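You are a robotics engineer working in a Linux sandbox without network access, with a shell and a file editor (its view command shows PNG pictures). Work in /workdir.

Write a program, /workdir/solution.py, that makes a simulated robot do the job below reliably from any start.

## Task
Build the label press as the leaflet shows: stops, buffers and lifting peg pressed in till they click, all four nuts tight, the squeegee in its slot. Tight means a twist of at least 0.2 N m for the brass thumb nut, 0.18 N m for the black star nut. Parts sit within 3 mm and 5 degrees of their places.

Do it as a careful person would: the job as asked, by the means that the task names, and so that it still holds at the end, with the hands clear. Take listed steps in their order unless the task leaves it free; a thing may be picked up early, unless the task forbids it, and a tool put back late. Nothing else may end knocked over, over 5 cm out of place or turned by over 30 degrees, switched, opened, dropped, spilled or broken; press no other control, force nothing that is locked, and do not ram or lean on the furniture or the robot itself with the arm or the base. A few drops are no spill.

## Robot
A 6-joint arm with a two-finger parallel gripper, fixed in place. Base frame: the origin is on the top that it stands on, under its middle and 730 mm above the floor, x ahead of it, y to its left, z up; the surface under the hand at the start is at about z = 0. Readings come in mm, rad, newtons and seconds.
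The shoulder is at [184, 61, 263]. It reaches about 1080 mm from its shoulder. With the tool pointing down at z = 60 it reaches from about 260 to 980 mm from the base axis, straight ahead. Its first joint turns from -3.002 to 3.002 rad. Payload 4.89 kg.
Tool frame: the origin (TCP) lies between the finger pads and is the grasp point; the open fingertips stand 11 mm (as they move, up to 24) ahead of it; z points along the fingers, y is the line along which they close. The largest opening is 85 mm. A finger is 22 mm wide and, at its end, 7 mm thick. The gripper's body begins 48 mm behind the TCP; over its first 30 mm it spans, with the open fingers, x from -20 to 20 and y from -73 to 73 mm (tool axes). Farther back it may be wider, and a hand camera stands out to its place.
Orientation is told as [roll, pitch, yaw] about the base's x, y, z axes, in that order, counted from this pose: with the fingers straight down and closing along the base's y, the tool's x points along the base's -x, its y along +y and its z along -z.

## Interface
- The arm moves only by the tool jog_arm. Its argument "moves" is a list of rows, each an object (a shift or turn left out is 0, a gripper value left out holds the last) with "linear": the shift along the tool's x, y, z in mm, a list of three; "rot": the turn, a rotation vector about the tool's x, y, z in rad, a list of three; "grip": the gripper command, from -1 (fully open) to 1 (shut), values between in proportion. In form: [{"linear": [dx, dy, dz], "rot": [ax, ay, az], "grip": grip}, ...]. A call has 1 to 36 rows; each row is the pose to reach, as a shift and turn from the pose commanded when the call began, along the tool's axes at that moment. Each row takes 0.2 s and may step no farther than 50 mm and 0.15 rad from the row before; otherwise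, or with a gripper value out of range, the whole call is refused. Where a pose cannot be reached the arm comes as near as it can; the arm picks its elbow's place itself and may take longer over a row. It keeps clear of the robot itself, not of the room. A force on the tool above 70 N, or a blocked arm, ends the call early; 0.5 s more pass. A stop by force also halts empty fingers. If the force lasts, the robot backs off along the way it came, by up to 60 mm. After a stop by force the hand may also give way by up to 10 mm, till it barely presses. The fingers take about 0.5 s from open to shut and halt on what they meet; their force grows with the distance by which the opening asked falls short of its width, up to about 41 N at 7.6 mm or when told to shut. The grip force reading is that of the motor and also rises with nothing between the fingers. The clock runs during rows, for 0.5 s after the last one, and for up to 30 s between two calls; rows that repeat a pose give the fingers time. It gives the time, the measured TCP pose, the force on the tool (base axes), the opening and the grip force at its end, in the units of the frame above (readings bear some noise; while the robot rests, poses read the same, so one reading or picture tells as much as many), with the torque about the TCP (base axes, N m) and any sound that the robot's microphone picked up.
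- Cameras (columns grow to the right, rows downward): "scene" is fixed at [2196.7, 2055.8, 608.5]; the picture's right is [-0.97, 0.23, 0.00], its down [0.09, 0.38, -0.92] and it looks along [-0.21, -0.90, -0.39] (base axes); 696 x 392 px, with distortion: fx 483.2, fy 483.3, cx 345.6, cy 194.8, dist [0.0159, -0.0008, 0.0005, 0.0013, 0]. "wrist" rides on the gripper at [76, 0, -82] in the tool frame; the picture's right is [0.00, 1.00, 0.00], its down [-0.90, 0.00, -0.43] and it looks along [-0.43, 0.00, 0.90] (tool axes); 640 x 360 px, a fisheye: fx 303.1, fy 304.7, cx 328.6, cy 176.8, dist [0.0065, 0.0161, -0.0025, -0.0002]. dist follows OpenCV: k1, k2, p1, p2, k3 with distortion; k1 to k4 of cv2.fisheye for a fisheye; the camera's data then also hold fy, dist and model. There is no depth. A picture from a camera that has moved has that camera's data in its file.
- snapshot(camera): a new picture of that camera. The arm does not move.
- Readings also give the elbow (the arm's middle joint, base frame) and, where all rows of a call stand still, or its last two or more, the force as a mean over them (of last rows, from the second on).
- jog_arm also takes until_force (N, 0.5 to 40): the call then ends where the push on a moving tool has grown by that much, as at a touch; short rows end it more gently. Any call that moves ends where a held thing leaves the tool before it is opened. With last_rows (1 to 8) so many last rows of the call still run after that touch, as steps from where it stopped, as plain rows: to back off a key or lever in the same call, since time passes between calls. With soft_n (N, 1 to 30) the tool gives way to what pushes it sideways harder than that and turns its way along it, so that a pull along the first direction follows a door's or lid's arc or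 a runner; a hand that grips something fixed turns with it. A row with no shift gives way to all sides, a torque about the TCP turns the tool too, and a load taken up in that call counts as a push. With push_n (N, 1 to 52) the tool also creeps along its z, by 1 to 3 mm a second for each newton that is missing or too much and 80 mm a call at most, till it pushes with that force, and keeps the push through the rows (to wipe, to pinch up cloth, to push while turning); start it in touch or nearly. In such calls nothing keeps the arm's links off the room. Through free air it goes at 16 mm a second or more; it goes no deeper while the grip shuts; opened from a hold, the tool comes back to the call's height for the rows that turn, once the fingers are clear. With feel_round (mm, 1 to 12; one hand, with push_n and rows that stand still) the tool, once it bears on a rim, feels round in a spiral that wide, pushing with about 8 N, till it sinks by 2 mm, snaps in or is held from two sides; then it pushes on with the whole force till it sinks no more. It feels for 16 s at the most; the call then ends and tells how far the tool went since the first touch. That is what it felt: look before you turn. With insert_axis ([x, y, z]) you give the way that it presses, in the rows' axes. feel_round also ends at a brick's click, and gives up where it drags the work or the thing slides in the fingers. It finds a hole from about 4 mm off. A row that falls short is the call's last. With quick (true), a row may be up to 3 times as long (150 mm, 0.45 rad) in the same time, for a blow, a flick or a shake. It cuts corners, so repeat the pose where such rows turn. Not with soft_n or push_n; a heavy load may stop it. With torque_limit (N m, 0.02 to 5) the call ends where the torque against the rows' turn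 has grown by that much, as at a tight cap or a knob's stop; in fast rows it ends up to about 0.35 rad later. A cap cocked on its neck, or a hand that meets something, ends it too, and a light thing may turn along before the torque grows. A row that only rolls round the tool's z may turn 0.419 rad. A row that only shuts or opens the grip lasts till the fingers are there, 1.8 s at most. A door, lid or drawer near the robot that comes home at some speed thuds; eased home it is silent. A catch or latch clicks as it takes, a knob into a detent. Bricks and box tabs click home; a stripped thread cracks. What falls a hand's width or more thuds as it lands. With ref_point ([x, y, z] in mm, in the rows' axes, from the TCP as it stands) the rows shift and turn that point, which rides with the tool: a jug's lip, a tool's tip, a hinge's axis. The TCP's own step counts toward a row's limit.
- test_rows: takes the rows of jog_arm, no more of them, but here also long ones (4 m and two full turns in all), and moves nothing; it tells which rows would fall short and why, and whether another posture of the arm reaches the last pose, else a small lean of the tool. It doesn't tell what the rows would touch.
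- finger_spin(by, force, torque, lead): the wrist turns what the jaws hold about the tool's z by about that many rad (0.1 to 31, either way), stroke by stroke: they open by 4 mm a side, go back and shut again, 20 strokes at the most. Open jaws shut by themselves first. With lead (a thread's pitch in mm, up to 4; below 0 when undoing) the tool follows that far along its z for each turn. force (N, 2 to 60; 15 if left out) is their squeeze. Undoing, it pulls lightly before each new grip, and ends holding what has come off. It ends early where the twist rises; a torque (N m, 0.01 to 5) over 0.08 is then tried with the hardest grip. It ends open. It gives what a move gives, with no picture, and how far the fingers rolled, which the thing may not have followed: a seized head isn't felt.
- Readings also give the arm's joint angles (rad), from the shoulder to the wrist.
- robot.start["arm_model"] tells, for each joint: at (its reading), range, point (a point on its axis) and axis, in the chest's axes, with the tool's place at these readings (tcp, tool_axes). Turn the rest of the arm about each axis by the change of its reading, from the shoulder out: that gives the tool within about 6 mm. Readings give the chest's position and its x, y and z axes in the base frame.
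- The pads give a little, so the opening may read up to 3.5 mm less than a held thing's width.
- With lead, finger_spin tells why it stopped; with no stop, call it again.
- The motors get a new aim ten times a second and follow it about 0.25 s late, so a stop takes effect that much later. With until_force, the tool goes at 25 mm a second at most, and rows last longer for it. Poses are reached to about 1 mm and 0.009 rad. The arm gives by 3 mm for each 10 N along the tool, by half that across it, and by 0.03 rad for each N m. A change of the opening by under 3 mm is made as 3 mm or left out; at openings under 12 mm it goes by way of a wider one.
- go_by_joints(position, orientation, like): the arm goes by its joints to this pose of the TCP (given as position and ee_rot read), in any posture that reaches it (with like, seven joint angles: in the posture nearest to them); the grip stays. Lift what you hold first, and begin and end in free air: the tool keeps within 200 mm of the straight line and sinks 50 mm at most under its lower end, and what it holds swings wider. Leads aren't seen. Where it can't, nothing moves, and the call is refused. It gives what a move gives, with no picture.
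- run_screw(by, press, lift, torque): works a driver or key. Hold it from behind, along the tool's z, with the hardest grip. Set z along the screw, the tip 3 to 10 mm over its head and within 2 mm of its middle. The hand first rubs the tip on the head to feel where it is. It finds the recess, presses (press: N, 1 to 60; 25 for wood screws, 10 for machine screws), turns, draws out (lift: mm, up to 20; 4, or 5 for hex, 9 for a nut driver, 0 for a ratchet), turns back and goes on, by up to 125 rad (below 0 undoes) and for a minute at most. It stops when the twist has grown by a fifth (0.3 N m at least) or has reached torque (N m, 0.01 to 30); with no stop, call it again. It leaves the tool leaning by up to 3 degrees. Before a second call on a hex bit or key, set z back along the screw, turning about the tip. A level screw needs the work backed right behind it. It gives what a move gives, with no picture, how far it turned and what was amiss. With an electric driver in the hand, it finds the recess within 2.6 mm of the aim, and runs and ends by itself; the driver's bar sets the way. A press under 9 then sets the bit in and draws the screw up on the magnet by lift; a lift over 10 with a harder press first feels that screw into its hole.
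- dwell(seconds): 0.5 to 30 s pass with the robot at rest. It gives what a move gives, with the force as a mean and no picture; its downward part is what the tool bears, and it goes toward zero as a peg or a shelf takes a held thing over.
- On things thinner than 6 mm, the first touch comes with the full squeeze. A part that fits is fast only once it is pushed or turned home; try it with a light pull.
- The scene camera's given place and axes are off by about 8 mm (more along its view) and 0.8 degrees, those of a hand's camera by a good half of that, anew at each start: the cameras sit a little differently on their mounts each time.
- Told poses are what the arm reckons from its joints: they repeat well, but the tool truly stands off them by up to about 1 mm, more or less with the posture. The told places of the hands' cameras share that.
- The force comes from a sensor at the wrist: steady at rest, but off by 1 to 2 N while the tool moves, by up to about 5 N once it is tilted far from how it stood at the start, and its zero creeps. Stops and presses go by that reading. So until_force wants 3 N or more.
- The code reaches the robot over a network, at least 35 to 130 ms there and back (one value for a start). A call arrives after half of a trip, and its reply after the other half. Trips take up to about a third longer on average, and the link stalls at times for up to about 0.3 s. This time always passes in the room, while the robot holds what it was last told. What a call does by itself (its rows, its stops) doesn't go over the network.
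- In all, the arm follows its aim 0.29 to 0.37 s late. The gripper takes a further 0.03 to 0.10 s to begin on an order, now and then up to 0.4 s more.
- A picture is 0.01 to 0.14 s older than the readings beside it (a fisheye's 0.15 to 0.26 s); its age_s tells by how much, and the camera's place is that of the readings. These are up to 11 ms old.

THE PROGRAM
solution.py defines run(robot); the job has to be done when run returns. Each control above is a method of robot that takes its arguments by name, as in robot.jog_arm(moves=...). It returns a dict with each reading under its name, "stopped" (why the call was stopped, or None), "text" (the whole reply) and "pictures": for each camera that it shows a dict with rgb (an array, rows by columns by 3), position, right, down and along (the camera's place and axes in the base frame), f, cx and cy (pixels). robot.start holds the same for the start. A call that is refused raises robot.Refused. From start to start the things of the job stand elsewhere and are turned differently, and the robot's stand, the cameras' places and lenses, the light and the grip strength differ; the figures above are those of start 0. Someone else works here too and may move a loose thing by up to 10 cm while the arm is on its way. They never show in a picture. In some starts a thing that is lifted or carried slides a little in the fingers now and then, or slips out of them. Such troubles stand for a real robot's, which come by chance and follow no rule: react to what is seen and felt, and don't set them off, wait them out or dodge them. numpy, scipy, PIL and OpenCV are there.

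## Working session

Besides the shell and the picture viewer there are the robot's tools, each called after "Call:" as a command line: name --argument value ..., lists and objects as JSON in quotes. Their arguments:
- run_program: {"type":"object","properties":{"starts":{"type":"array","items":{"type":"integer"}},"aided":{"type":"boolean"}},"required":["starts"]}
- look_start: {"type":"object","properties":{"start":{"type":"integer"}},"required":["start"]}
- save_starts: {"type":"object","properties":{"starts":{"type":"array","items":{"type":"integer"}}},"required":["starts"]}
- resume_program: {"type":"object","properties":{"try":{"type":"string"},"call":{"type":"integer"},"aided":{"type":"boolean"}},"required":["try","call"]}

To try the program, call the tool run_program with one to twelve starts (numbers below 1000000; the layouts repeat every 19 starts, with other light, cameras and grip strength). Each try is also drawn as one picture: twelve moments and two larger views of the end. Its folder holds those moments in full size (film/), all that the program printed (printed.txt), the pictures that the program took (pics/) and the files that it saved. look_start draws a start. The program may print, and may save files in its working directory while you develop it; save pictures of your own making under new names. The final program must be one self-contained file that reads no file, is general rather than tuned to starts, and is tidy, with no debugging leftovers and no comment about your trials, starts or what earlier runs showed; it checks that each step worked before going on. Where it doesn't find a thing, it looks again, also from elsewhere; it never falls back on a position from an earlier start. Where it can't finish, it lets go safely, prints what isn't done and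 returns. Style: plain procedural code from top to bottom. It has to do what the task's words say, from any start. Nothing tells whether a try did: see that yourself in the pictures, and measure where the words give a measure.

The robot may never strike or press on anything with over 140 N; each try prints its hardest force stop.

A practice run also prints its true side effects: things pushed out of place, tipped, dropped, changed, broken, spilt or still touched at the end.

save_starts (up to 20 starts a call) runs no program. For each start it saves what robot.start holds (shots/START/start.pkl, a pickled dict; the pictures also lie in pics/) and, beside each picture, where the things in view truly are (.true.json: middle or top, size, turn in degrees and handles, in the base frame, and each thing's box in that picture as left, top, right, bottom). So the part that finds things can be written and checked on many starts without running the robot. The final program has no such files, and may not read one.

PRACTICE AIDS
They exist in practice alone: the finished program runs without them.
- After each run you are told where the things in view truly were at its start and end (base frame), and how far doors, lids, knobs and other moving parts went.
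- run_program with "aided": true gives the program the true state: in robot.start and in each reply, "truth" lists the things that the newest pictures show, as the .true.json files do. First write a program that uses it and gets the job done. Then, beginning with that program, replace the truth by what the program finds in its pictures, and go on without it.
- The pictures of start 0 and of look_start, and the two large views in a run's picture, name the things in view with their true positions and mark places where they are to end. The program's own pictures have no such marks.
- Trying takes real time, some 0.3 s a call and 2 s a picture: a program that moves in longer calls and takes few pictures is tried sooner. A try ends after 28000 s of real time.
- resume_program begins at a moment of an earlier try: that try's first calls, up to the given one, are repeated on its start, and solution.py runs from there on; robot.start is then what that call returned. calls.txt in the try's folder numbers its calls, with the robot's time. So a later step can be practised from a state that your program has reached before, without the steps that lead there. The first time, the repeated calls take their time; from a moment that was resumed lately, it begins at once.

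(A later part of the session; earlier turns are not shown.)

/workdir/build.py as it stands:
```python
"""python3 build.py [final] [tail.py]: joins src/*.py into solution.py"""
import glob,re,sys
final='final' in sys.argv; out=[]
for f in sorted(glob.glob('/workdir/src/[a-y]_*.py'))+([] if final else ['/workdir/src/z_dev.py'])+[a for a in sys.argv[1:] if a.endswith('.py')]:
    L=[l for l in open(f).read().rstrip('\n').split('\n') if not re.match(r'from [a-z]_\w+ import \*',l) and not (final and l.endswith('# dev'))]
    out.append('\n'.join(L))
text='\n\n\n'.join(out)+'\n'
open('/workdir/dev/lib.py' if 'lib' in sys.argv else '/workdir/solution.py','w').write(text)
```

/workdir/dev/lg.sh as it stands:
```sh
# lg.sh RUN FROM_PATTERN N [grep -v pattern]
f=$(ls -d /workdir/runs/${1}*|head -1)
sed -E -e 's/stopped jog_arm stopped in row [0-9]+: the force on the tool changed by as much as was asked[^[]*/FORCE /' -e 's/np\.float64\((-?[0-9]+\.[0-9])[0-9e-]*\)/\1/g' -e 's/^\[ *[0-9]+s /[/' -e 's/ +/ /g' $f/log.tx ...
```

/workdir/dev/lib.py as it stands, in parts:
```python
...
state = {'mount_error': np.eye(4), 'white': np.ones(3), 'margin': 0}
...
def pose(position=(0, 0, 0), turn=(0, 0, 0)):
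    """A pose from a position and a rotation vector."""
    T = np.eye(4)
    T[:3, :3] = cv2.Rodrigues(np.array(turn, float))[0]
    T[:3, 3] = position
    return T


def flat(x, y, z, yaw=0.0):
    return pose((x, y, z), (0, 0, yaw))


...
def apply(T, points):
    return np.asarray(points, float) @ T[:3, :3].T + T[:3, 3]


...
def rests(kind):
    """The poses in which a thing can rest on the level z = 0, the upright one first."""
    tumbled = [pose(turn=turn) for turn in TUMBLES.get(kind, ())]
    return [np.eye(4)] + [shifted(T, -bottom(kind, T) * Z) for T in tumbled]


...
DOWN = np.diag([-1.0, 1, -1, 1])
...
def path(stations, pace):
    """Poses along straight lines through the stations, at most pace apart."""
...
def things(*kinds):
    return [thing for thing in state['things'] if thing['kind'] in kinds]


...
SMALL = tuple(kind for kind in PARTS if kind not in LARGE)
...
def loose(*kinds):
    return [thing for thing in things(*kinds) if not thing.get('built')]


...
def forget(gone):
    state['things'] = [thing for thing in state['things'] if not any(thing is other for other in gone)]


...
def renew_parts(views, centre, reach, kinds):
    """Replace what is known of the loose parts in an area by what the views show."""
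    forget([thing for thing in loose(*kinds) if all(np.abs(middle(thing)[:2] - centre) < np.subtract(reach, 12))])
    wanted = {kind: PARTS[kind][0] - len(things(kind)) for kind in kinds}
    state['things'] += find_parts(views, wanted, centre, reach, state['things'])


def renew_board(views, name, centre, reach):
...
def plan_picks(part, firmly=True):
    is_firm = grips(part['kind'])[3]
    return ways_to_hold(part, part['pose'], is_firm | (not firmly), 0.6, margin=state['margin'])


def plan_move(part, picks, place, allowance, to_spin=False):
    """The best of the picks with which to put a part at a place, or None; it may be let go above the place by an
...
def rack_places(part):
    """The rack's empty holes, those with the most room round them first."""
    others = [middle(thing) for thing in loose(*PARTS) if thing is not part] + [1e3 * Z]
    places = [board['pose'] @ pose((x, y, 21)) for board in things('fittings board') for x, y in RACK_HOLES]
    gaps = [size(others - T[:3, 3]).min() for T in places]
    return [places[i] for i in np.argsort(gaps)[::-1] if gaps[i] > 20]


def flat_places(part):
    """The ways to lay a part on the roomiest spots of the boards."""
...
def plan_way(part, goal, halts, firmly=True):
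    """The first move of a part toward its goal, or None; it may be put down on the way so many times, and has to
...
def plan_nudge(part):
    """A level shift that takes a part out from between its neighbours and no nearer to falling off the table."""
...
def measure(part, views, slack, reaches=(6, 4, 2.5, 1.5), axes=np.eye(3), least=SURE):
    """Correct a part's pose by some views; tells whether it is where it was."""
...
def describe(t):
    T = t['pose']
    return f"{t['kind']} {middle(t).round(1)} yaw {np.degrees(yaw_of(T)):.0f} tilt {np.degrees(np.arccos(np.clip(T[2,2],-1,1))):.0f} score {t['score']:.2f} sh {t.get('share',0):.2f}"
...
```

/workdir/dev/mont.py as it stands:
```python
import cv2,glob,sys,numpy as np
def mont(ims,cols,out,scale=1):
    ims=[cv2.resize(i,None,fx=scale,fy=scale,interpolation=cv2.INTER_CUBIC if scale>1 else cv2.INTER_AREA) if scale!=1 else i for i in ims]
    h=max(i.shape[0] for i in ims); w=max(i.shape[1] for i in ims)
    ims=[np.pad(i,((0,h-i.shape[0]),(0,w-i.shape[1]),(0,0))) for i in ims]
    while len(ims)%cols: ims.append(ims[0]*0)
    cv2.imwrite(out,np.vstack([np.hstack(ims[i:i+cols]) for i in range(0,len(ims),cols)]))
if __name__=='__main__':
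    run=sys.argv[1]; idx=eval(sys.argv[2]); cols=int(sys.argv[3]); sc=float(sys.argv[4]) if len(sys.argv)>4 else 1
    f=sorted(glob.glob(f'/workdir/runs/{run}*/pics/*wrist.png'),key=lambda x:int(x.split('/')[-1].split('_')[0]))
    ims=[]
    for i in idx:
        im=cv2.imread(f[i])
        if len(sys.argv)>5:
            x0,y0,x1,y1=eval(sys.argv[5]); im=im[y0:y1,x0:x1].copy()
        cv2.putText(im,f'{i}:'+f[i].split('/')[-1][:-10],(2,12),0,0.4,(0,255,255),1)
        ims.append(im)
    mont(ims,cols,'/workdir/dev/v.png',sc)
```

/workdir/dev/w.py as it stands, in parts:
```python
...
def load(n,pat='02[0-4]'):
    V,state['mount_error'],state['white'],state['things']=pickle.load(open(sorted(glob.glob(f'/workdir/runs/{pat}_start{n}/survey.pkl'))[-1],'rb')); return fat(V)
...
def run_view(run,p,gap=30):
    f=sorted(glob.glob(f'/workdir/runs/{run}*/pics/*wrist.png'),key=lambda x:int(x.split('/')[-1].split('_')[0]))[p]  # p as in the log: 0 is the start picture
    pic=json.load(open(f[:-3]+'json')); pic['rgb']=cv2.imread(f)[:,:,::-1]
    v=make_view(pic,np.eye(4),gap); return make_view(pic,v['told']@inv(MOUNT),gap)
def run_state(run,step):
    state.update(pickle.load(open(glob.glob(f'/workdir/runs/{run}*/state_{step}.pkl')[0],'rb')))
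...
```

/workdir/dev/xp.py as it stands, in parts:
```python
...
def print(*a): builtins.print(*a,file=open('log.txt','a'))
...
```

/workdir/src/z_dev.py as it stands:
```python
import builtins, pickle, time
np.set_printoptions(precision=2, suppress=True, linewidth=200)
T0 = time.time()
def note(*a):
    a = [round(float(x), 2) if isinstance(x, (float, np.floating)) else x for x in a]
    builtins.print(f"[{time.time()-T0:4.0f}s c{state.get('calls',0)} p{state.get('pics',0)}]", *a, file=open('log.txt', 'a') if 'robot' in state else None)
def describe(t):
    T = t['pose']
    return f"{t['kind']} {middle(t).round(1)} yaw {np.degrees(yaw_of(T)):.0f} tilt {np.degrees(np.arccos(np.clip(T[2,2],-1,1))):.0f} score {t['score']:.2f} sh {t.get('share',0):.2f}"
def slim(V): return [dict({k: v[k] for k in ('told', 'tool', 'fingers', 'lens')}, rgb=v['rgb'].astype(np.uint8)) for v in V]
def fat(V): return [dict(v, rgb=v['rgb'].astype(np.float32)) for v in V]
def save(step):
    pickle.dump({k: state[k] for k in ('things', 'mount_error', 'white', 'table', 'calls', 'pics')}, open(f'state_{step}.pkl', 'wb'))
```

View /workdir/dev/v.png

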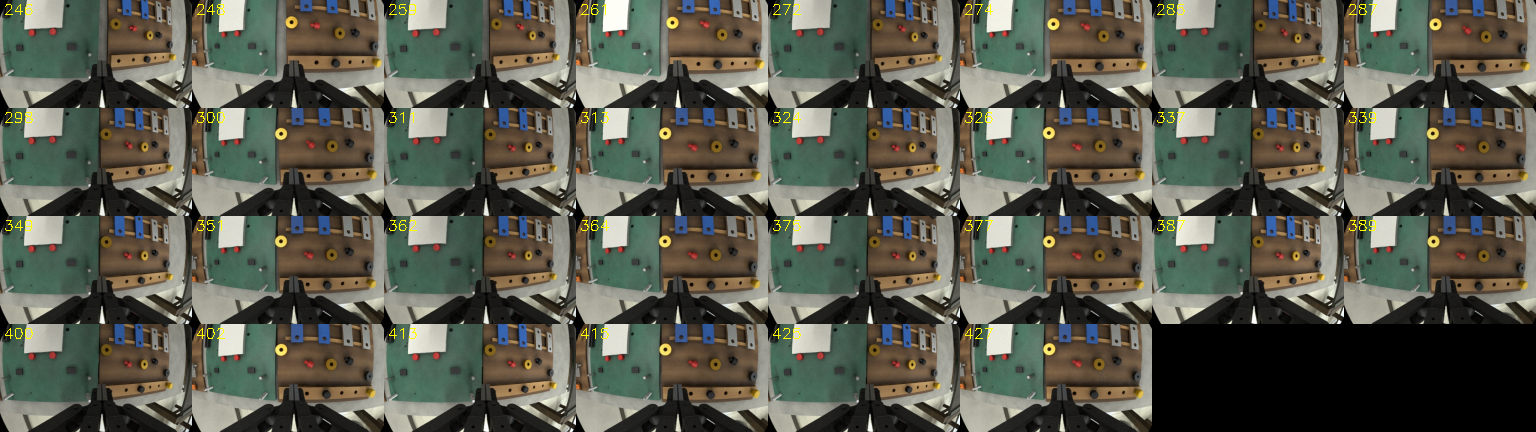

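Call:
run_program --starts '[211,210]'

```text
start 211: the program ran to its end; ended at 1749 s after 614 calls; force stops 0; side effects: none; picture: runs/061_start211/film.png
truly, at the start (base frame, mm): press base middle [466.0, -426.0, 26.0], turned -91.0 degrees; blue shim middle [416.0, -229.0, 20.0], turned 90.0 degrees; white bearing block middle [329.0, -194.0, 16.0], turned -180.0 degrees; keeper plate middle [416.0, -109.0, 21.0], turned 90.0 degrees; blue shim middle [416.0, -169.0, 20.0], turned 90.0 degrees; white bearing block middle [323.0, -107.0, 16.0], turned -67.0 degrees; keeper plate middle [416.0, -49.0, 21.0], turned 90.0 degrees; hinge bar middle [523.0, -728.0, 31.0], turned 91.0 degrees; label screen middle [346.0, -859.0, 18.0], turned -41.0 degrees; orange clamp strip middle [590.0, -727.0, 21.0], turned 91.0 degrees; small squeegee middle [387.0, -699.0, 38.0], turned -102.0 degrees; red lay stop middle [398.0, -264.0, 16.0], turned 172.0 degrees; red lay stop middle [530.0, -101.0, 16.0], turned 47.0 degrees; red lay stop middle [342.0, -247.0, 16.0], turned -163.0 degrees; black buffer middle [562.0, -160.0, 23.0], turned -65.0 degrees; black buffer middle [490.0, -108.0, 18.0], turned 70.0 degrees
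truly, at the end (base frame, mm): press base middle [466.0, -425.0, 26.0], turned -91.0 degrees; white bearing block middle [562.0, -325.0, 26.0], turned -91.0 degrees; keeper plate middle [560.0, -526.0, 38.0], turned 90.0 degrees; blue shim middle [559.0, -527.0, 17.0], turned 90.0 degrees; white bearing block middle [560.0, -527.0, 26.0], turned -90.0 degrees; keeper plate middle [562.0, -324.0, 38.0], turned 90.0 degrees; hinge bar middle [543.0, -426.0, 41.0], turned -90.0 degrees; label screen middle [446.0, -426.0, 36.0], turned -90.0 degrees; orange clamp strip middle [530.0, -426.0, 49.0], turned 90.0 degrees; small squeegee middle [400.0, -531.0, 43.0], turned -91.0 degrees; brass thumb nut middle [582.0, -527.0, 50.0], turned 98.0 degrees; black star nut middle [530.0, -381.0, 61.0], turned -147.0 degrees; yellow lifting peg middle [362.0, -426.0, 52.0], turned 34.0 degrees; screen board middle [440.0, -729.0, 12.0], turned 91.0 degrees; press leaflet middle [131.0, -389.0, 133.0], turned 91.0 degrees; fittings board middle [441.0, -139.0, 11.0], turned 90.0 degrees
stop: the stop is not where it was
star nut: the star nut has shifted in the fingers
The press is built.

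start 210: the program ran to its end; ended at 1601 s after 579 calls; force stops 0; side effects: none; picture: runs/061_start210/film.png
truly, at the start (base frame, mm): press base middle [442.0, -389.0, 26.0], turned 90.0 degrees; blue shim middle [417.0, -179.0, 19.0], turned 90.0 degrees; white bearing block middle [329.0, -111.0, 16.0], turned 56.0 degrees; keeper plate middle [417.0, -59.0, 21.0], turned 90.0 degrees; blue shim middle [417.0, -119.0, 19.0], turned 90.0 degrees; white bearing block middle [330.0, -34.0, 16.0], turned -180.0 degrees; keeper plate middle [417.0, 1.0, 21.0], turned 90.0 degrees; hinge bar middle [508.0, -688.0, 31.0], turned 95.0 degrees; label screen middle [338.0, -797.0, 18.0], turned 44.0 degrees; orange clamp strip middle [603.0, -678.0, 14.0], turned 87.0 degrees; small squeegee middle [337.0, -598.0, 38.0], turned 95.0 degrees; red lay stop middle [468.0, -215.0, 16.0], turned -79.0 degrees; red lay stop middle [322.0, -187.0, 16.0], turned 82.0 degrees; black buffer middle [562.0, -67.0, 23.0], turned 90.0 degrees; black buffer middle [532.0, -12.0, 18.0], turned -172.0 degrees; brass thumb nut middle [500.0, -179.0, 17.0], turned 90.0 degrees
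truly, at the end (base frame, mm): press base middle [442.0, -388.0, 26.0], turned 89.0 degrees; blue shim middle [345.0, -488.0, 16.0], turned 89.0 degrees; white bearing block middle [345.0, -488.0, 26.0], turned 89.0 degrees; keeper plate middle [348.0, -286.0, 37.0], turned 90.0 degrees; blue shim middle [347.0, -285.0, 16.0], turned 90.0 degrees; white bearing block middle [347.0, -286.0, 26.0], turned -91.0 degrees; keeper plate middle [346.0, -487.0, 37.0], turned 89.0 degrees; hinge bar middle [364.0, -387.0, 41.0], turned 89.0 degrees; label screen middle [460.0, -389.0, 36.0], turned 90.0 degrees; orange clamp strip middle [376.0, -388.0, 49.0], turned 89.0 degrees; small squeegee middle [507.0, -281.0, 43.0], turned 90.0 degrees; brass thumb nut middle [323.0, -487.0, 49.0], turned -110.0 degrees; brass thumb nut middle [326.0, -285.0, 49.0], turned 68.0 degrees; black star nut middle [378.0, -342.0, 61.0], turned 55.0 degrees; black star nut middle [377.0, -432.0, 61.0], turned 47.0 degrees; yellow lifting peg middle [544.0, -389.0, 53.0], turned -15.0 degrees
truly, parts that move: white proof box left lid wing turns from 90 (shut) to 0 (open) degrees: 0 at the start, 0 to 0 on the way, 0 at the end; white proof box lid flap turns from 90 (shut) to 0 (open) degrees: 0 at the start, 0 to 0 on the way, 0 at the end
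screen: the hand was stopped as it rose
strip: the hand was stopped on its way
The press is built.
```

```bash
cd /workdir; python3 build.py lib; cat dev/w.py | head -40; cat runs/060_start211/pics/246_wrist.json | head -c 900; echo; bash dev/lg.sh 061_start211 "STEP 0" 70 "refit\|press \|measure\|FORCE\|gap\|pick short" | cut -c1-220 | sed '/STEP 5/,$d'
```

```text
import sys,glob; sys.path.insert(0,'/workdir/dev')
import subprocess; subprocess.run('cd /workdir; python3 build.py lib',shell=True) if 'nobuild' not in sys.argv else None
from lib import *
from mont import mont
def load(n,pat='02[0-4]'):
    V,state['mount_error'],state['white'],state['things']=pickle.load(open(sorted(glob.glob(f'/workdir/runs/{pat}_start{n}/survey.pkl'))[-1],'rb')); return fat(V)
def overlay(view,items,scale=3,crop=None,others=(),pad=15):
    im=cv2.resize(np.clip(view['rgb'],0,255).astype(np.uint8)[:,:,::-1],None,fx=scale,fy=scale,interpolation=cv2.INTER_CUBIC).copy()
    allp=[np.zeros((0,2))]
    for shape,T in items:
        p,px,n,_=visible_edges(view,shape,T,others); allp.append(px)
        for q in px: cv2.circle(im,(int(round((q[0]+.5)*scale-.5)),int(round((q[1]+.5)*scale-.5))),1 if scale>2 else 0,(0,255,0),-1)
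    if crop:
        a=np.concatenate(allp)
        if len(a)==0: return im[:10,:10]
        x0,y0=np.maximum(a.min(0)-pad,0).astype(int); x1,y1=(a.max(0)+pad).astype(int)
        im=im[y0*scale:y1*scale,x0*scale:x1*scale]
    return im
import json
def run_view(run,p,gap=30):
    f=sorted(glob.glob(f'/workdir/runs/{run}*/pics/*wrist.png'),key=lambda x:int(x.split('/')[-1].split('_')[0]))[p]  # p as in the log: 0 is the start picture
    pic=json.load(open(f[:-3]+'json')); pic['rgb']=cv2.imread(f)[:,:,::-1]
    v=make_view(pic,np.eye(4),gap); return make_view(pic,v['told']@inv(MOUNT),gap)
def run_state(run,step):
    state.update(pickle.load(open(glob.glob(f'/workdir/runs/{run}*/state_{step}.pkl')[0],'rb')))
def world(n):
    V=load(n); state['mount_error'],state['things']=pickle.load(open(f'/workdir/dev/world_{n}.pkl','rb'))
    state['table']=find_table(V[:4],things('base','fittings board','screen board')); return V
{"position": [501.5, -345.7, 211.7], "right": [-0.0108, 0.9715, 0.2368], "down": [0.9833, -0.0328, 0.1793], "along": [0.182, 0.2348, -0.9549], "f": 303.1, "cx": 328.6, "cy": 176.8, "fy": 304.7, "dist": [0.0065, 0.0161, -0.0025, -0.0002], "model": "fisheye", "age_s": 0.212}
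[c53 p26] STEP 0 ('stop', 'base', (-28, -25, 14.0))
[c53 p26] plan stop [532.9 -97.3 15.9] yaw -133 tilt 90 score 0.73 sh 0.77 (array([ 480. , -204. , 15.85]), 7.2, -0.0)
[c67 p28] plan stop [ 479.8 -197.8 15.8] yaw -88 tilt 90 score 0.73 sh 0.77 ('goal', 13.7, 3.7)
[c81 p30] fit_in 0 (0, 0) left 3.89 depth 3.99 [2.0, -2.1, -0.6] [0.24, 0.35, -0.1]
[c103 p31] STEP 1 ('stop', 'base', (-28, 25, 14.0))
[c103 p31] plan stop [ 338.5 -248. 15.8] yaw 22 tilt 90 score 0.72 sh 0.77 (array([ 480. , -212. , 15.85]), 19.7, -0.0)
[c118 p33] plan stop [ 479.2 -206.2 15.9] yaw 1 tilt 90 score 0.72 sh 0.77 ('goal', 13.7, 4.9)
[c132 p35] fit_in 0 (0, 0) left 5.34 depth 5.11 [1.7, -1.4, -0.2] [0.2, 0.25, -0.06]
[c148 p36] STEP 2 ('stop', 'base', (30, -53, 14.0))
[c148 p36] plan stop [ 393.9 -263.4 15.9] yaw 176 tilt 90 score 0.68 sh 0.75 (array([ 480. , -212. , 15.85]), 19.7, -0.0)
[c153 p37] MISHAP the stop is not where it was
[c163 p41] search stop [ 393.85 -263.37] 51.85 []
[c171 p45] search stop [ 393.85 -263.37] 156.85 ['stop [ 310.3 -249.3 16.9] yaw 172 tilt 90 score 0.83 sh 0.91']
[c171 p45] plan stop [ 310.3 -249.3 16.9] yaw 172 tilt 90 score 0.83 sh 0.91 (array([ 480. , -212. , 15.85]), 19.7, -0.0)
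[c185 p47] plan stop [ 478.6 -206.2 15.9] yaw 1 tilt 90 score 0.83 sh 0.91 (array([ 561.28, -248.13, 21. ]), 13.7, 3.7)
[c199 p49] fit_in 0 (0, 0) left 3.73 depth 3.99 [2.6, -2.3, -0.5] [0.24, 0.35, -0.04]
[c202 p50] plan stop [ 562.1 -248.8 26.5] yaw 159 tilt 0 score 0.83 sh 0.91 ('goal', 13.7, -0.0)
[c216 p52] fit_in 0 (0, 0) left 1.51 depth -0.7 [0.2, 0.1, 1.8] [0.0, -0.01, 0.03]
[c230 p53] STEP 3 ('buffer', 'base', (104, -60, 14.0))
[c230 p53] plan buffer [ 561.7 -159.7 27.5] yaw -0 tilt 0 score 0.97 sh 1.00 ('goal', 18.0, -0.0)
[c244 p55] fit_in 0 (0, 0) left 1.02 depth -0.7 [-0.3, 0.4, 1.2] [-0.09, -0.04, 0.01]
[c260 p56] STEP 4 ('buffer', 'base', (104, 60, 14.0))
[c260 p56] plan buffer [ 491.1 -103.9 18. ] yaw 71 tilt 90 score 0.71 sh 0.77 ('goal', 18.0, 1.1)
[c274 p58] fit_in 0 (0, 0) left 1.8 depth 1.32 [2.8, -0.1, 3.0] [0.09, 0.29, 0.34]
```

```bash
cd /workdir; cat > dev/z1.py <<'E'
import sys; sys.argv.append('nobuild'); sys.path.insert(0,'/workdir/dev')
from w import *
import lib,time
run_state('061_start211',2)
R='060_start211'
fs=sorted(glob.glob(f'/workdir/runs/{R}/pics/*wrist.png'),key=lambda x:int(x.split('/')[-1].split('_')[0]))
idx={int(f.split('/')[-1].split('_')[0]):i for i,f in enumerate(fs)}
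V=lambda *n,gap=30:[run_view(R,idx[k],gap) for k in n]
views=V(175,177,179,182,184,186)
centre=apply(state['table'],(0,300,0))[:2]
renew_board(views,'fittings board',centre,(280,280))
renew_parts(views,centre,np.add((195,185),20),SMALL)
for t in state['things']: print(describe(t),t.get('built'))
for t in loose('stop'): forget([t])
v=V(246,248,gap=0)
renew_parts(v,np.array([500,-225]),(52,52),['stop'])
part=loose('stop')[0]; print(describe(part))
T=v[-1]['tool']
state['reading']={'position':T[:3,3],'ee_rot':Rotation.from_matrix((T@DOWN)[:3,:3]).as_euler('xyz'),'finger_gap':0}
pickle.dump(state,open('/workdir/dev/s211.pkl','wb'))
goal=things('base')[0]['pose']@pose((30,-53,14))
t=time.time(); p=plan_way(part,goal,2); print(p and (p['place'][:3,3],p['width']),time.time()-t)
picks=plan_picks(part); print('picks',np.isfinite(picks[0]).sum())
print('rack',[(T[:3,3].round(),bool(plan_move(part,picks,T,5))) for T in rack_places(part)])
for place in flat_places(part):
    plan=plan_move(part,picks,place,1.5)
    was,part['pose']=part['pose'],place
    pk=plan_picks(part)
    print(place[:3,3].round(),round(place[2,2],2),place[:3,2].round(1),bool(plan),'goal',bool(plan_move(part,pk,goal,5)),[bool(plan_move(part,pk,T,5)) for T in rack_places(part)])
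    part['pose']=was
E
python3 dev/z1.py
```

```text
base [ 466.7 -425.9    7.9] yaw 179 tilt 0 score 0.71 sh 0.00 True
leaflet [ 225.7 -387.3  135.2] yaw 2 tilt 0 score 0.77 sh 0.00 None
stop [ 495.2 -401.5   19.4] yaw 179 tilt 0 score 0.73 sh 0.77 True
stop [ 494.2 -451.5   19.3] yaw 179 tilt 0 score 0.72 sh 0.77 True
screen board [ 439.9 -728.7    4.5] yaw 1 tilt 0 score 0.81 sh 0.00 None
screen [ 345.8 -859.2    9.4] yaw -131 tilt 1 score 0.65 sh 0.96 None
strip [ 589.9 -726.2   21. ] yaw 1 tilt 0 score 0.81 sh 0.99 None
hinge bar [ 505.  -727.7   18.9] yaw 1 tilt 0 score 0.55 sh 0.79 None
squeegee [ 386.7 -699.5   46.8] yaw 168 tilt 0 score 0.65 sh 0.83 None
fittings board [ 440.9 -138.6    4.5] yaw 0 tilt 0 score 0.98 sh 0.00 None
shim [ 415.9 -228.7   19.5] yaw 0 tilt 0 score 0.95 sh 0.96 None
shim [ 415.9 -168.6   19.5] yaw 0 tilt 0 score 0.82 sh 0.85 None
stop [ 483.1 -198.7   15.9] yaw -97 tilt 90 score 0.85 sh 0.88 None
thumb nut [ 476.9 -255.7   20. ] yaw 0 tilt 0 score 0.81 sh 0.93 None
thumb nut [ 493.9 -152.6   20. ] yaw 0 tilt 0 score 0.79 sh 0.93 None
lifting peg [560.5 -28.4  38.7] yaw -0 tilt 0 score 0.72 sh 0.74 None
buffer [ 561.5 -159.8   27.5] yaw -0 tilt 0 score 0.94 sh 1.00 None
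star nut [341.4 -36.8  20. ] yaw 0 tilt 0 score 0.87 sh 0.90 None
star nut [518.7 -32.6  20. ] yaw 0 tilt 0 score 0.83 sh 0.88 None
buffer [ 490.1 -103.9   18. ] yaw -112 tilt 90 score 0.76 sh 0.81 None
block [ 328.7 -193.9   16.4] yaw 90 tilt 0 score 0.85 sh 0.98 None
keeper [415.8 -48.8  21. ] yaw 0 tilt 0 score 0.78 sh 0.96 None
block [ 322.9 -106.9   16.4] yaw 23 tilt 0 score 0.71 sh 0.93 None
keeper [ 415.9 -108.7   21. ] yaw 0 tilt 0 score 0.67 sh 0.87 None
stop [ 481.8 -208.6   15.9] yaw -94 tilt 90 score 0.71 sh 0.76
(array([ 437.72, -372.35,   13.94]), np.float64(13.7)) 1.296025037765503
picks 800
rack [(array([ 561., -248.,   21.]), True), (array([561., -72.,  21.]), True), (array([ 561., -204.,   21.]), True), (array([ 561., -116.,   21.]), True)]
[ 480. -212.   16.] 0.0 [-0.  1.  0.] True goal False [True, True, True, True]
[ 480. -212.   16.] 0.0 [-0. -1.  0.] True goal False [True, True, True, True]
[ 480. -212.   16.] 0.0 [-1.  0.  0.] True goal False [False, False, False, False]
[ 480. -212.   16.] 0.0 [1. 0. 0.] True goal True [True, True, True, True]
[ 480. -212.   20.] -1.0 [ 0.  0. -1.] True goal False [False, False, False, False]
[ 480. -212.   20.] -1.0 [-0.  0. -1.] True goal False [False, False, False, False]
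[ 480. -212.   20.] -1.0 [ 0.  0. -1.] True goal False [False, False, False, False]
[ 480. -212.   20.] -1.0 [ 0. -0. -1.] True goal False [False, False, False, False]
[ 452. -616.   16.] 0.0 [-0.  1.  0.] True goal False [True, True, True, True]
[ 452. -616.   16.] 0.0 [-0. -1.  0.] True goal False [False, False, False, False]
[ 452. -616.   16.] 0.0 [-1.  0.  0.] True goal False [False, False, False, False]
[ 452. -616.   16.] 0.0 [1. 0. 0.] True goal True [True, True, True, True]
[ 452. -616.   20.] -1.0 [ 0.  0. -1.] True goal False [False, False, False, False]
[ 452. -616.   20.] -1.0 [-0.  0. -1.] True goal False [False, False, False, False]
[ 452. -616.   20.] -1.0 [ 0.  0. -1.] True goal False [False, False, False, False]
[ 452. -616.   20.] -1.0 [ 0. -0. -1.] True goal False [False, False, False, False]
[480. -44.  16.] 0.0 [-0.  1.  0.] True goal True [True, True, True, True]
[480. -44.  16.] 0.0 [-0. -1.  0.] True goal False [True, True, True, True]
[480. -44.  16.] 0.0 [-1.  0.  0.] True goal False [False, False, False, False]
[480. -44.  16.] 0.0 [1. 0. 0.] True goal False [False, False, False, False]
[480. -44.  20.] -1.0 [ 0.  0. -1.] True goal False [False, False, False, False]
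[480. -44.  20.] -1.0 [-0.  0. -1.] True goal False [False, False, False, False]
[480. -44.  20.] -1.0 [ 0.  0. -1.] True goal False [False, False, False, False]
[480. -44.  20.] -1.0 [ 0. -0. -1.] True goal False [False, False, False, False]
```

```bash
cd /workdir; sed -n 170,260p runs/060_start211/calls.txt | awk '{printf "%s:%s%s ", $1,$2,($4=="snapshot"?"P":"")}'; echo; cat src/d_find.py
```

```text
170:370.0P 171:372.0 172:373.6 173:374.9 174:376.7 175:376.8P 176:378.4 177:379.4 178:383.2 179:385.1 180:387.0 181:388.4 182:389.9 183:391.3 184:392.7 185:394.1 186:395.5 187:397.2 188:398.8 189:402.6 190:403.6 191:408.6 192:410.3 193:410.4P 194:412.4 195:414.8 196:416.2 197:417.9 198:420.9 199:422.9 200:426.3 201:427.8 202:429.6 203:429.7P 204:433.7 205:435.0 206:436.0 207:438.0 208:439.4 209:447.4 210:449.4 211:451.1 212:452.5 213:454.3 214:454.5P 215:456.3 216:456.5P 217:460.2 218:461.8 219:463.8 220:465.2 221:473.2 222:475.2 223:476.9 224:478.3 225:480.3 226:480.5P 227:482.4 228:482.5P 229:486.3 230:487.7 231:489.8 232:491.3 233:499.3 234:501.3 235:502.9 236:504.4 237:506.4 238:506.5P 239:508.4 240:508.6P 241:512.4 242:513.8 243:515.8 244:517.2 245:525.2 246:527.3 247:528.9 248:530.4 249:532.4 250:532.6P 251:534.5 252:534.6P 253:538.5 254:539.9 255:541.9 256:543.6 257:551.6 258:553.6 259:555.3 260:556.7 
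from c_eye import *
# ---------------------------------------------------------------- finding by colour

# For each colour: its hue and the spread of that in degrees, and the saturations at which it begins and ends.
HUES = {'red': (-2, 13, 0.42, 2), 'orange': (21, 12, 0.53, 2), 'tan': (26, 9, 0.45, 0.66), 'brown': (25, 22, 0.18, 0.5),
        'yellow': (52, 18, 0.25, 4), 'green': (158, 35, 0.13, 2), 'blue': (220, 22, 0.33, 2),
        'purple': (270, 30, 0.2, 2), 'coloured': (0, 400, 0.1, 2)}
LEVEL = np.array([20, 20, 0.01, 1e-4, 1e-4, 0.2])
FREE = np.array([6, 6, 6, 0.15, 0.15, 0.15])
SURE = 0.32


def ramp(value, zero, one):
    return np.clip((value - zero) / (one - zero), 0, 1)


def balance_white(views):
    """Take the table top, which fills most of an overview, as grey."""
    rgb = np.concatenate([view['rgb'][:200:4, ::4].reshape(-1, 3) for view in views])
    rgb = rgb[(rgb.min(1) > 0.4 * np.median(rgb)) & (rgb.max(1) < 245)]
    tints = rgb / rgb.mean(1, keepdims=True)
    state['white'] = np.median(tints[size(tints - np.median(tints, 0)) < 0.12], 0)


def likeness(view, colour):
    """For each pixel, from 0 to 1, how much it is of a colour."""
    if 'hsv' not in view:
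        rgb = cv2.GaussianBlur(view['rgb'], (0, 0), 0.7) / state['white'] / np.median(view['rgb'])
        view['hsv'] = cv2.split(cv2.cvtColor(rgb.astype(np.float32), cv2.COLOR_RGB2HSV))
    if colour not in view:
        hue, saturation, value = view['hsv']
        if colour == 'dark':
            view[colour] = ramp(value, 1.05, 0.7) * ramp(saturation * (value + 0.15), 0.17, 0.09)
        elif colour == 'light':
            view[colour] = ramp(value, 0.4, 2.0) * ramp(saturation, 0.28, 0.16)
        else:
            centre, spread, least, most = HUES[colour]
            if colour == 'yellow':
                saturation = saturation * (1 + 2 * ramp(value, 1.8, 2.3))  # Brass turns pale where it gleams.
            view[colour] = ramp(np.abs((hue - centre + 180) % 360 - 180), spread, 0.6 * spread)
            view[colour] *= ramp(np.minimum(saturation - least, most - saturation), -0.05, 0.05)
            if colour == 'tan':
                view[colour] *= ramp(value, 0.3, 0.9)
    return view[colour]


def blank(image, view, shape, margin):
    """Clear the pixels of an image at which a view shows a shape."""
    for solid in solids(shape):
        outline = cv2.convexHull(project(view, hull(solid)).astype(np.int32))
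        cv2.fillConvexPoly(image, outline, 0)
        cv2.polylines(image, [outline], True, 0, margin)


def seen_at(view, points):
    """The pixels of points, and for each a weight that is high where the view is free, near and steep."""
    if 'free' not in view:
        rows, columns = view['rgb'].shape[:2]
        view['free'] = in_picture(view, grid(range(rows), range(columns))[:, ::-1]).reshape(rows, -1).astype(np.float32)
        blank(view['free'], view, view['fingers'], 9)
    pixels, lines = project(view, points).astype(np.float32), camera(view)[:3, 3] - points
    return pixels, sample(view['free'], pixels) * lines[..., 2] ** 4 / (lines * lines).sum(-1) ** 3 * 1e6


def colour_at(views, sights, colour):
    total = sum(sample(likeness(view, colour), pixels) * weight for view, (pixels, weight) in zip(views, sights))
    return (total / (sum(weight for _, weight in sights) + 1e-3)).astype(np.float32)


def marks(kind):
    return MARKS.get(kind) or (PARTS[kind][1], solids(SHAPES[kind]), [s for s in SHAPES[kind] if s[0] == 'hole'])


def outline_from_above(kind, rest, pitch):
    """A pattern that is positive where a thing shows its colour and negative round it, and the height of that top."""
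    _, marked, bare = marks(kind)
    marked, bare = moved(marked, rest), [solid for solid in moved(bare, rest) if abs(solid[1][2, 2]) > 0.7]
    rim = max(4.0, 3 * pitch)
    count = int((size(corners(marked)[:, :2]).max() + rim) / pitch) + 1
    steps = (np.arange(-3 * count - 1, 3 * count + 2)) * pitch / 3
    points = grid(steps, steps, [-100])
    inside = blocked(marked, points, 1e5 * Z).any(0)
    if bare:
        inside &= ~blocked(bare, points, 1e5 * Z).any(0)
    inside = inside.reshape(len(steps), -1)
    around = ~inside & (cv2.distanceTransform(np.uint8(~inside), cv2.DIST_L2, 3) * pitch / 3 < rim)
    pattern = cv2.resize(np.float32(inside / inside.mean() - around / around.mean()), None, None, 1 / 3, 1 / 3, cv2.INTER_AREA)
    z = hull(marked[0])[:, 2]
    return pattern / pattern.size, z[z >= z.mean() - 0.1].mean()


def guesses(views, kind, centre, reach, levels, count, known, plans):
    """The poses round a point at which the colours best suit a kind of thing, each with its contrast."""
    span = size(corners(marks(kind)[1])[:, :2]).max()
    pitch = 1.5 if span < 70 else 2.5 if span < 120 else 5.0
    xs, ys = (np.arange(-r, r + 1, pitch) + c for c, r in zip(centre, np.add(reach, 0.0)))
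    found = []

    def clear(plan, points):
        cv2.fillConvexPoly(plan, cv2.convexHull(np.int32((points[:, 1::-1] - (ys[0], xs[0])) / pitch + 0.5)), 0)

    for rest in rests(kind):
        pattern, top = outline_from_above(kind, rest, pitch)
        turns = 1 if kind in ROUND and abs(rest[2, 2]) > 0.9 else int(np.clip(span / pitch / 2, 4, 16)) * 4
        half = np.abs(pattern - pattern[::-1, ::-1]).sum() < 0.05 and turns > 1
        yaws = np.arange(turns // 2 if half else turns) * 2 * np.pi / turns
        peak, choice = np.zeros((len(xs), len(ys))), np.zeros((len(xs), len(ys), 2))
        for level in levels[:2] if kind == 'squeegee' else levels:
            key = pitch, round((level + top) / 4) * 4
            if key not in plans:
                plans[key] = [seen_at(view, grid(xs, ys, key[1:]).reshape(len(xs), -1, 3)) for view in views]
            plan = colour_at(views, plans[key], marks(kind)[0])
            for points in map(hull, solids(known)):
                if points[:, 2].min() - 4 < level + top < points[:, 2].max() + 3:
                    clear(plan, points)
            for yaw in yaws if plan.max() > 0.25 else ():
                turn = cv2.getRotationMatrix2D(((len(pattern) - 1) / 2,) * 2, np.degrees(yaw), 1)
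                contrast = cv2.filter2D(plan, -1, cv2.warpAffine(pattern, turn, pattern.shape))
                choice[contrast > peak] = level, yaw
                peak = np.maximum(peak, contrast)
        peak[peak < cv2.dilate(peak, np.ones((7, 7)))] = 0
        for _ in range(count):
            i, j = np.unravel_index(peak.argmax(), peak.shape)
            if peak[i, j] < 0.15:
                break
            level, yaw = choice[i, j]
            T = flat(xs[i], ys[j], level, yaw) @ rest
            points = corners(moved(SHAPES[kind], T))
            pivot = points.min(0) + points.max(0)
            one_sided = kind in PEGS + ('screen', 'hinge bar') and turns > 1 or kind not in PARTS
            found += [(U, peak[i, j]) for U in (T, flat(*pivot[:2], 0, np.pi) @ T)[:1 + one_sided]]
            clear(peak, points)
    return found


def find_fixture(views, kind, centre, reach, others=()):
    """The base or one of the boards, as a thing with a pose and a score; a poor fit is tried again from round about."""
    def fitted(T, odds):
        T, share = fit(views, SHAPES[kind], T, LEVEL, others, (14, 9, 6, 4, 2.5, 2))
        return {'kind': kind, 'pose': T, 'score': share * odds, 'odds': odds}

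    found, plans = [{'score': 0}], {}
    for left_out in ((), others) if others else ((),):
        for T, contrast in guesses(views, kind, centre, reach, (0,), 3, left_out, plans):
            found += [fitted(T @ flat(0, 0, 0, quarter), min(contrast / 0.3, 1)) for quarter in (0, np.pi / 2)]
    for thing in sorted(found, key=lambda thing: -thing['score'])[:3]:
        if thing['score'] > 0.2 and best(found)['score'] < 0.65:
            found += [fitted(thing['pose'] @ flat(x, y, 0, yaw), thing['odds'])
                      for x, y, yaw in grid((-30, 0, 30), (-30, 0, 30), np.arange(4) * np.pi / 2)]
    return best(found)


def find_leaflet(views):
    """The leaflet, by its three rows of five drawings."""
    columns = np.arange(-160, 161, 80)
    drawn = grid([0], np.r_[columns - 20, columns + 20], (40, 127, 215))
    plain = np.r_[grid([0], columns - 14, (3, 168, 257, 285)), grid([0], (-206, 206), (40, 127, 215))]
    places = grid(np.arange(60, 400, 7), np.arange(-800, 0, 9), np.arange(-0.5, 0.5, 0.05))
    scores = []
    for part in np.array_split(places, 8):
        x, y, z = apply(LEAFLET_LEAN, np.r_[drawn, plain]).T
        cos, sin = np.cos(part[:, 2:]), np.sin(part[:, 2:])
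        points = np.stack([part[:, :1] + cos * x - sin * y, part[:, 1:2] + sin * x + cos * y, z + 0 * cos], -1)
        sights = [seen_at(view, points) for view in views]
        coloured, light = colour_at(views, sights, 'coloured'), colour_at(views, sights, 'light')
        scores.append(coloured[:, :len(drawn)].mean(1) + (light - coloured)[:, len(drawn):].mean(1))
    x, y, yaw = places[np.concatenate(scores).argmax()]
    T, share = fit(views, SHAPES['leaflet'], flat(x, y, 0, yaw), LEVEL, reaches=(10, 6, 4, 2.5))
    return {'kind': 'leaflet', 'pose': T, 'score': share}


def find_table(views, fixtures):
    """The pose of the table top, by its edges; the base and the boards stand in a row along its middle."""
    offsets = {'base': 0, 'fittings board': 300, 'screen board': -300}
    spot = np.median([thing['pose'][:2, 3] - (0, offsets[thing['kind']]) for thing in fixtures], 0)
    return fit(views, TABLE, flat(*spot, 0), (30, 30, 0.01, 1e-4, 1e-4, 0.01), shape_of(*fixtures), (20, 14, 9, 6, 4, 2.5))[0]


def inside_table(point):
    """How far a point lies inside the table's edge."""
    _, place, half = TABLE[0]
    return (half - np.abs(apply(inv(state['table'] @ place), point)))[:2].min() if 'table' in state else np.inf


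def heights(shape, points):
    """The height of the highest surface of a shape, or of the table, over each point."""
    shape = solids(shape)
    if not shape:
        return np.zeros(len(points))
    tops = np.array([hull(solid)[:, 2].max() for solid in shape])
    return (blocked(shape, points * (1, 1, 0), points.mean(0) + 1e5 * Z) * tops[:, None]).max(0)


def judge(views, kind, T, slack, reaches, others, axes=np.eye(3)):
    """Fit a part to the views, and score it by its edges and by the step in colour across its outline."""
    T, share = fit(views, SHAPES[kind], T, slack, others, reaches, axes)
    colour, marked, _ = marks(kind)
    values, inside = [np.zeros(2)], [np.array([True, False])]
    for view in views:
        _, pixels, normals, _ = visible_edges(view, marked, T, others)
        if len(pixels):
            probes, eye = np.r_[pixels + 2.5 * normals, pixels - 2.5 * normals], camera(view)[:3, 3]
            values.append(sample(likeness(view, colour), probes[None])[0])
            inside.append(blocked(moved(marked, T), eye + 2000 * sight_lines(view, probes), eye).any(0))
    values, inside = np.concatenate(values), np.concatenate(inside)
    contrast = max(values[inside].mean() - values[~inside].mean(), 0)
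    return {'kind': kind, 'pose': T, 'score': share * np.sqrt(contrast), 'share': share, 'contrast': contrast}


def best(found):
    return max(found, key=lambda thing: thing['score'])


def nearest_views(views, point, count=4):
    weights = [seen_at(view, point[None, None])[1].item() for view in views]
    return [views[i] for i in np.argsort(weights)[::-1][:count] if weights[i] > 0]


def inside_of(kind, T):
    """Points spread through a part, from its middle out; a peg's shank is left out."""
    ends = corners(SHAPES[kind])
    return np.linspace(middle({'kind': kind, 'pose': T}), apply(T, ends[ends[:, 2] >= 0]), 9)[:-1].reshape(-1, 3)


def overlaps(thing, shape):
    return np.mean(distances(shape, inside_of(thing['kind'], thing['pose'])).min(0) < 0) > 0.12


def weigh_up(views, kind, T, known):
    """Fit a part as resting squarely on each surface under it, and then as propped up at a slant."""
    points = inside_of(kind, T)
    views, others = nearest_views(views, points[0]), near(known, points[0], 160)
    reaches, slides = ((10, 7, 5, 3, 2, 1.5), (0, -8, 8)) if kind == 'squeegee' else ((5, 3, 2, 1.5), (0,))
    starts = [shifted(T, (*slide * T[:2, 0], level - bottom(kind, T)))
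              for level in np.unique(heights(others, points).round())[:4] for slide in slides]
    found = max((judge(views, kind, start, LEVEL, reaches, others) for start in starts),
                key=lambda thing: thing['score'] - overlaps(thing, others) - 0.002 * thing['pose'][2, 3])
    if kind not in ROUND + ('squeegee',) or abs(T[2, 2]) < 0.9 or kind in PEGS and T[2, 2] > 0.9:
        slanted = judge(views, kind, found['pose'], FREE, (7, 5, 4, 3, 2, 1.5) if kind == 'strip' else (3, 2, 1.5), others)
        if slanted['score'] > found['score'] + 0.06:
            found = dict(slanted, score=slanted['score'] - 0.06)
    if kind in PEGS and T[2, 2] > 0.9:  # A peg stands upright only in a hole.
        holes = np.array([place[:2, 3] for sort, place, _ in known if sort == 'hole'])
        odds = 1 if size(holes - found['pose'][:2, 3]).min() < 4.5 else 0.6
    else:
        odds = 1 if T[2, 2] > 0.9 or kind in PEGS and abs(T[2, 2]) < 0.1 else 0.85
    return dict(found, score=found['score'] * odds)


def find_parts(views, wanted, centre, reach, known):
    """The loose parts round a point, other than the known things; wanted tells how many of each kind are sought."""
    tops = heights(shape_of(*known), grid(*(np.arange(c - r, c + r, 12) for c, r in zip(centre, reach)), [0]))
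    levels, taken, plans = np.unique(np.round(tops[tops < 50] / 9)) * 9, [], {}
    state['all'] = []  # dev
    for colour in ('purple', 'orange', 'blue', 'red', 'yellow', 'dark', 'light', 'tan'):
        kinds = [kind for kind in wanted if wanted[kind] > 0 and PARTS[kind][1] == colour]
        shape, count = shape_of(*known, *taken), sum(wanted[kind] for kind in kinds) + 3
        alike = [thing for thing in known + taken if thing['kind'] in PARTS and PARTS[thing['kind']][1] in (colour, 'orange')]
        for view in views if kinds else ():
            blank(likeness(view, colour), view, shape_of(*alike), 3)
        found = [weigh_up(views, kind, T, shape) for kind in kinds
                 for T, _ in guesses(views, kind, centre, reach, levels, count, shape, plans)]
        state['all'] += found  # dev
        for thing in sorted(found, key=lambda thing: -thing['score']):
            left = wanted[thing['kind']] - sum(other['kind'] == thing['kind'] for other in taken)
            is_possible = inside_table(middle(thing)) > 0 and not overlaps(thing, shape_of(*known, *taken))
            if thing['score'] > SURE and left and is_possible:
                taken.append(thing)
    return taken
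```

```bash
cd /workdir; cat > dev/z2.py <<'E'
import sys; sys.argv.append('nobuild'); sys.path.insert(0,'/workdir/dev')
from w import *
import lib,time
state.update(pickle.load(open('/workdir/dev/s211.pkl','rb')))
R='060_start211'
fs=sorted(glob.glob(f'/workdir/runs/{R}/pics/*wrist.png'),key=lambda x:int(x.split('/')[-1].split('_')[0]))
idx={int(f.split('/')[-1].split('_')[0]):i for i,f in enumerate(fs)}
view=run_view(R,idx[234],26)
part=loose('stop')[0]
goal=things('base')[0]['pose']@pose((30,-53,14))
for spot in ((480,-212),(480,-208),(480,-204),(484,-212),(476,-212),(480,-216)):
  for yaw in (1.6,-1.6):
    part['pose']=flat(*spot,9,yaw)@rests('stop')[1]
    a=measure(part,[view],(3, 3, 0.3, 0.02, 0.02, 0.1))
    b=a or measure(part, [view], (0.6, 0.6, 4, 0.1, 0.1, 0.02), (12, 8, 5, 3, 2, 1.5), least=0.5)
    print('>>',spot,yaw,a,b,describe(part),np.isfinite(plan_picks(part)[0]).sum(), plan_nudge(part).round() if b and not a else '')
E
python3 dev/z2.py | grep ">>"
```

```text
>> (480, -212) 1.6 False True stop [ 479.5 -206.1   10.6] yaw -88 tilt 91 score 0.71 sh 0.76 0 [ 31. -74.   0.]
>> (480, -212) -1.6 False False stop [ 479.8 -217.5   15.8] yaw -92 tilt 90 score 0.71 sh 0.76 796 
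>> (480, -208) 1.6 False False stop [ 479.8 -202.5   15.8] yaw 92 tilt 90 score 0.71 sh 0.76 806 
>> (480, -208) -1.6 True True stop [ 479.9 -214.6   15.8] yaw 88 tilt 90 score 0.71 sh 0.76 798 
>> (480, -204) 1.6 False False stop [ 479.8 -198.5   15.8] yaw 92 tilt 90 score 0.71 sh 0.76 809 
>> (480, -204) -1.6 False False stop [ 479.8 -209.5   15.8] yaw -92 tilt 90 score 0.71 sh 0.76 798 
>> (484, -212) 1.6 False False stop [ 483.8 -206.5   15.8] yaw 92 tilt 90 score 0.71 sh 0.76 788 
>> (484, -212) -1.6 False False stop [ 483.8 -217.5   15.8] yaw -92 tilt 90 score 0.71 sh 0.76 793 
>> (476, -212) 1.6 True True stop [ 476.2 -206.4   15.9] yaw -88 tilt 90 score 0.71 sh 0.76 797 
>> (476, -212) -1.6 False False stop [ 475.8 -217.5   15.8] yaw -92 tilt 90 score 0.71 sh 0.76 792 
>> (480, -216) 1.6 False False stop [ 479.8 -210.5   15.8] yaw 92 tilt 90 score 0.71 sh 0.76 765 
>> (480, -216) -1.6 False False stop [ 479.8 -221.5   15.8] yaw -92 tilt 90 score 0.71 sh 0.76 778 
```

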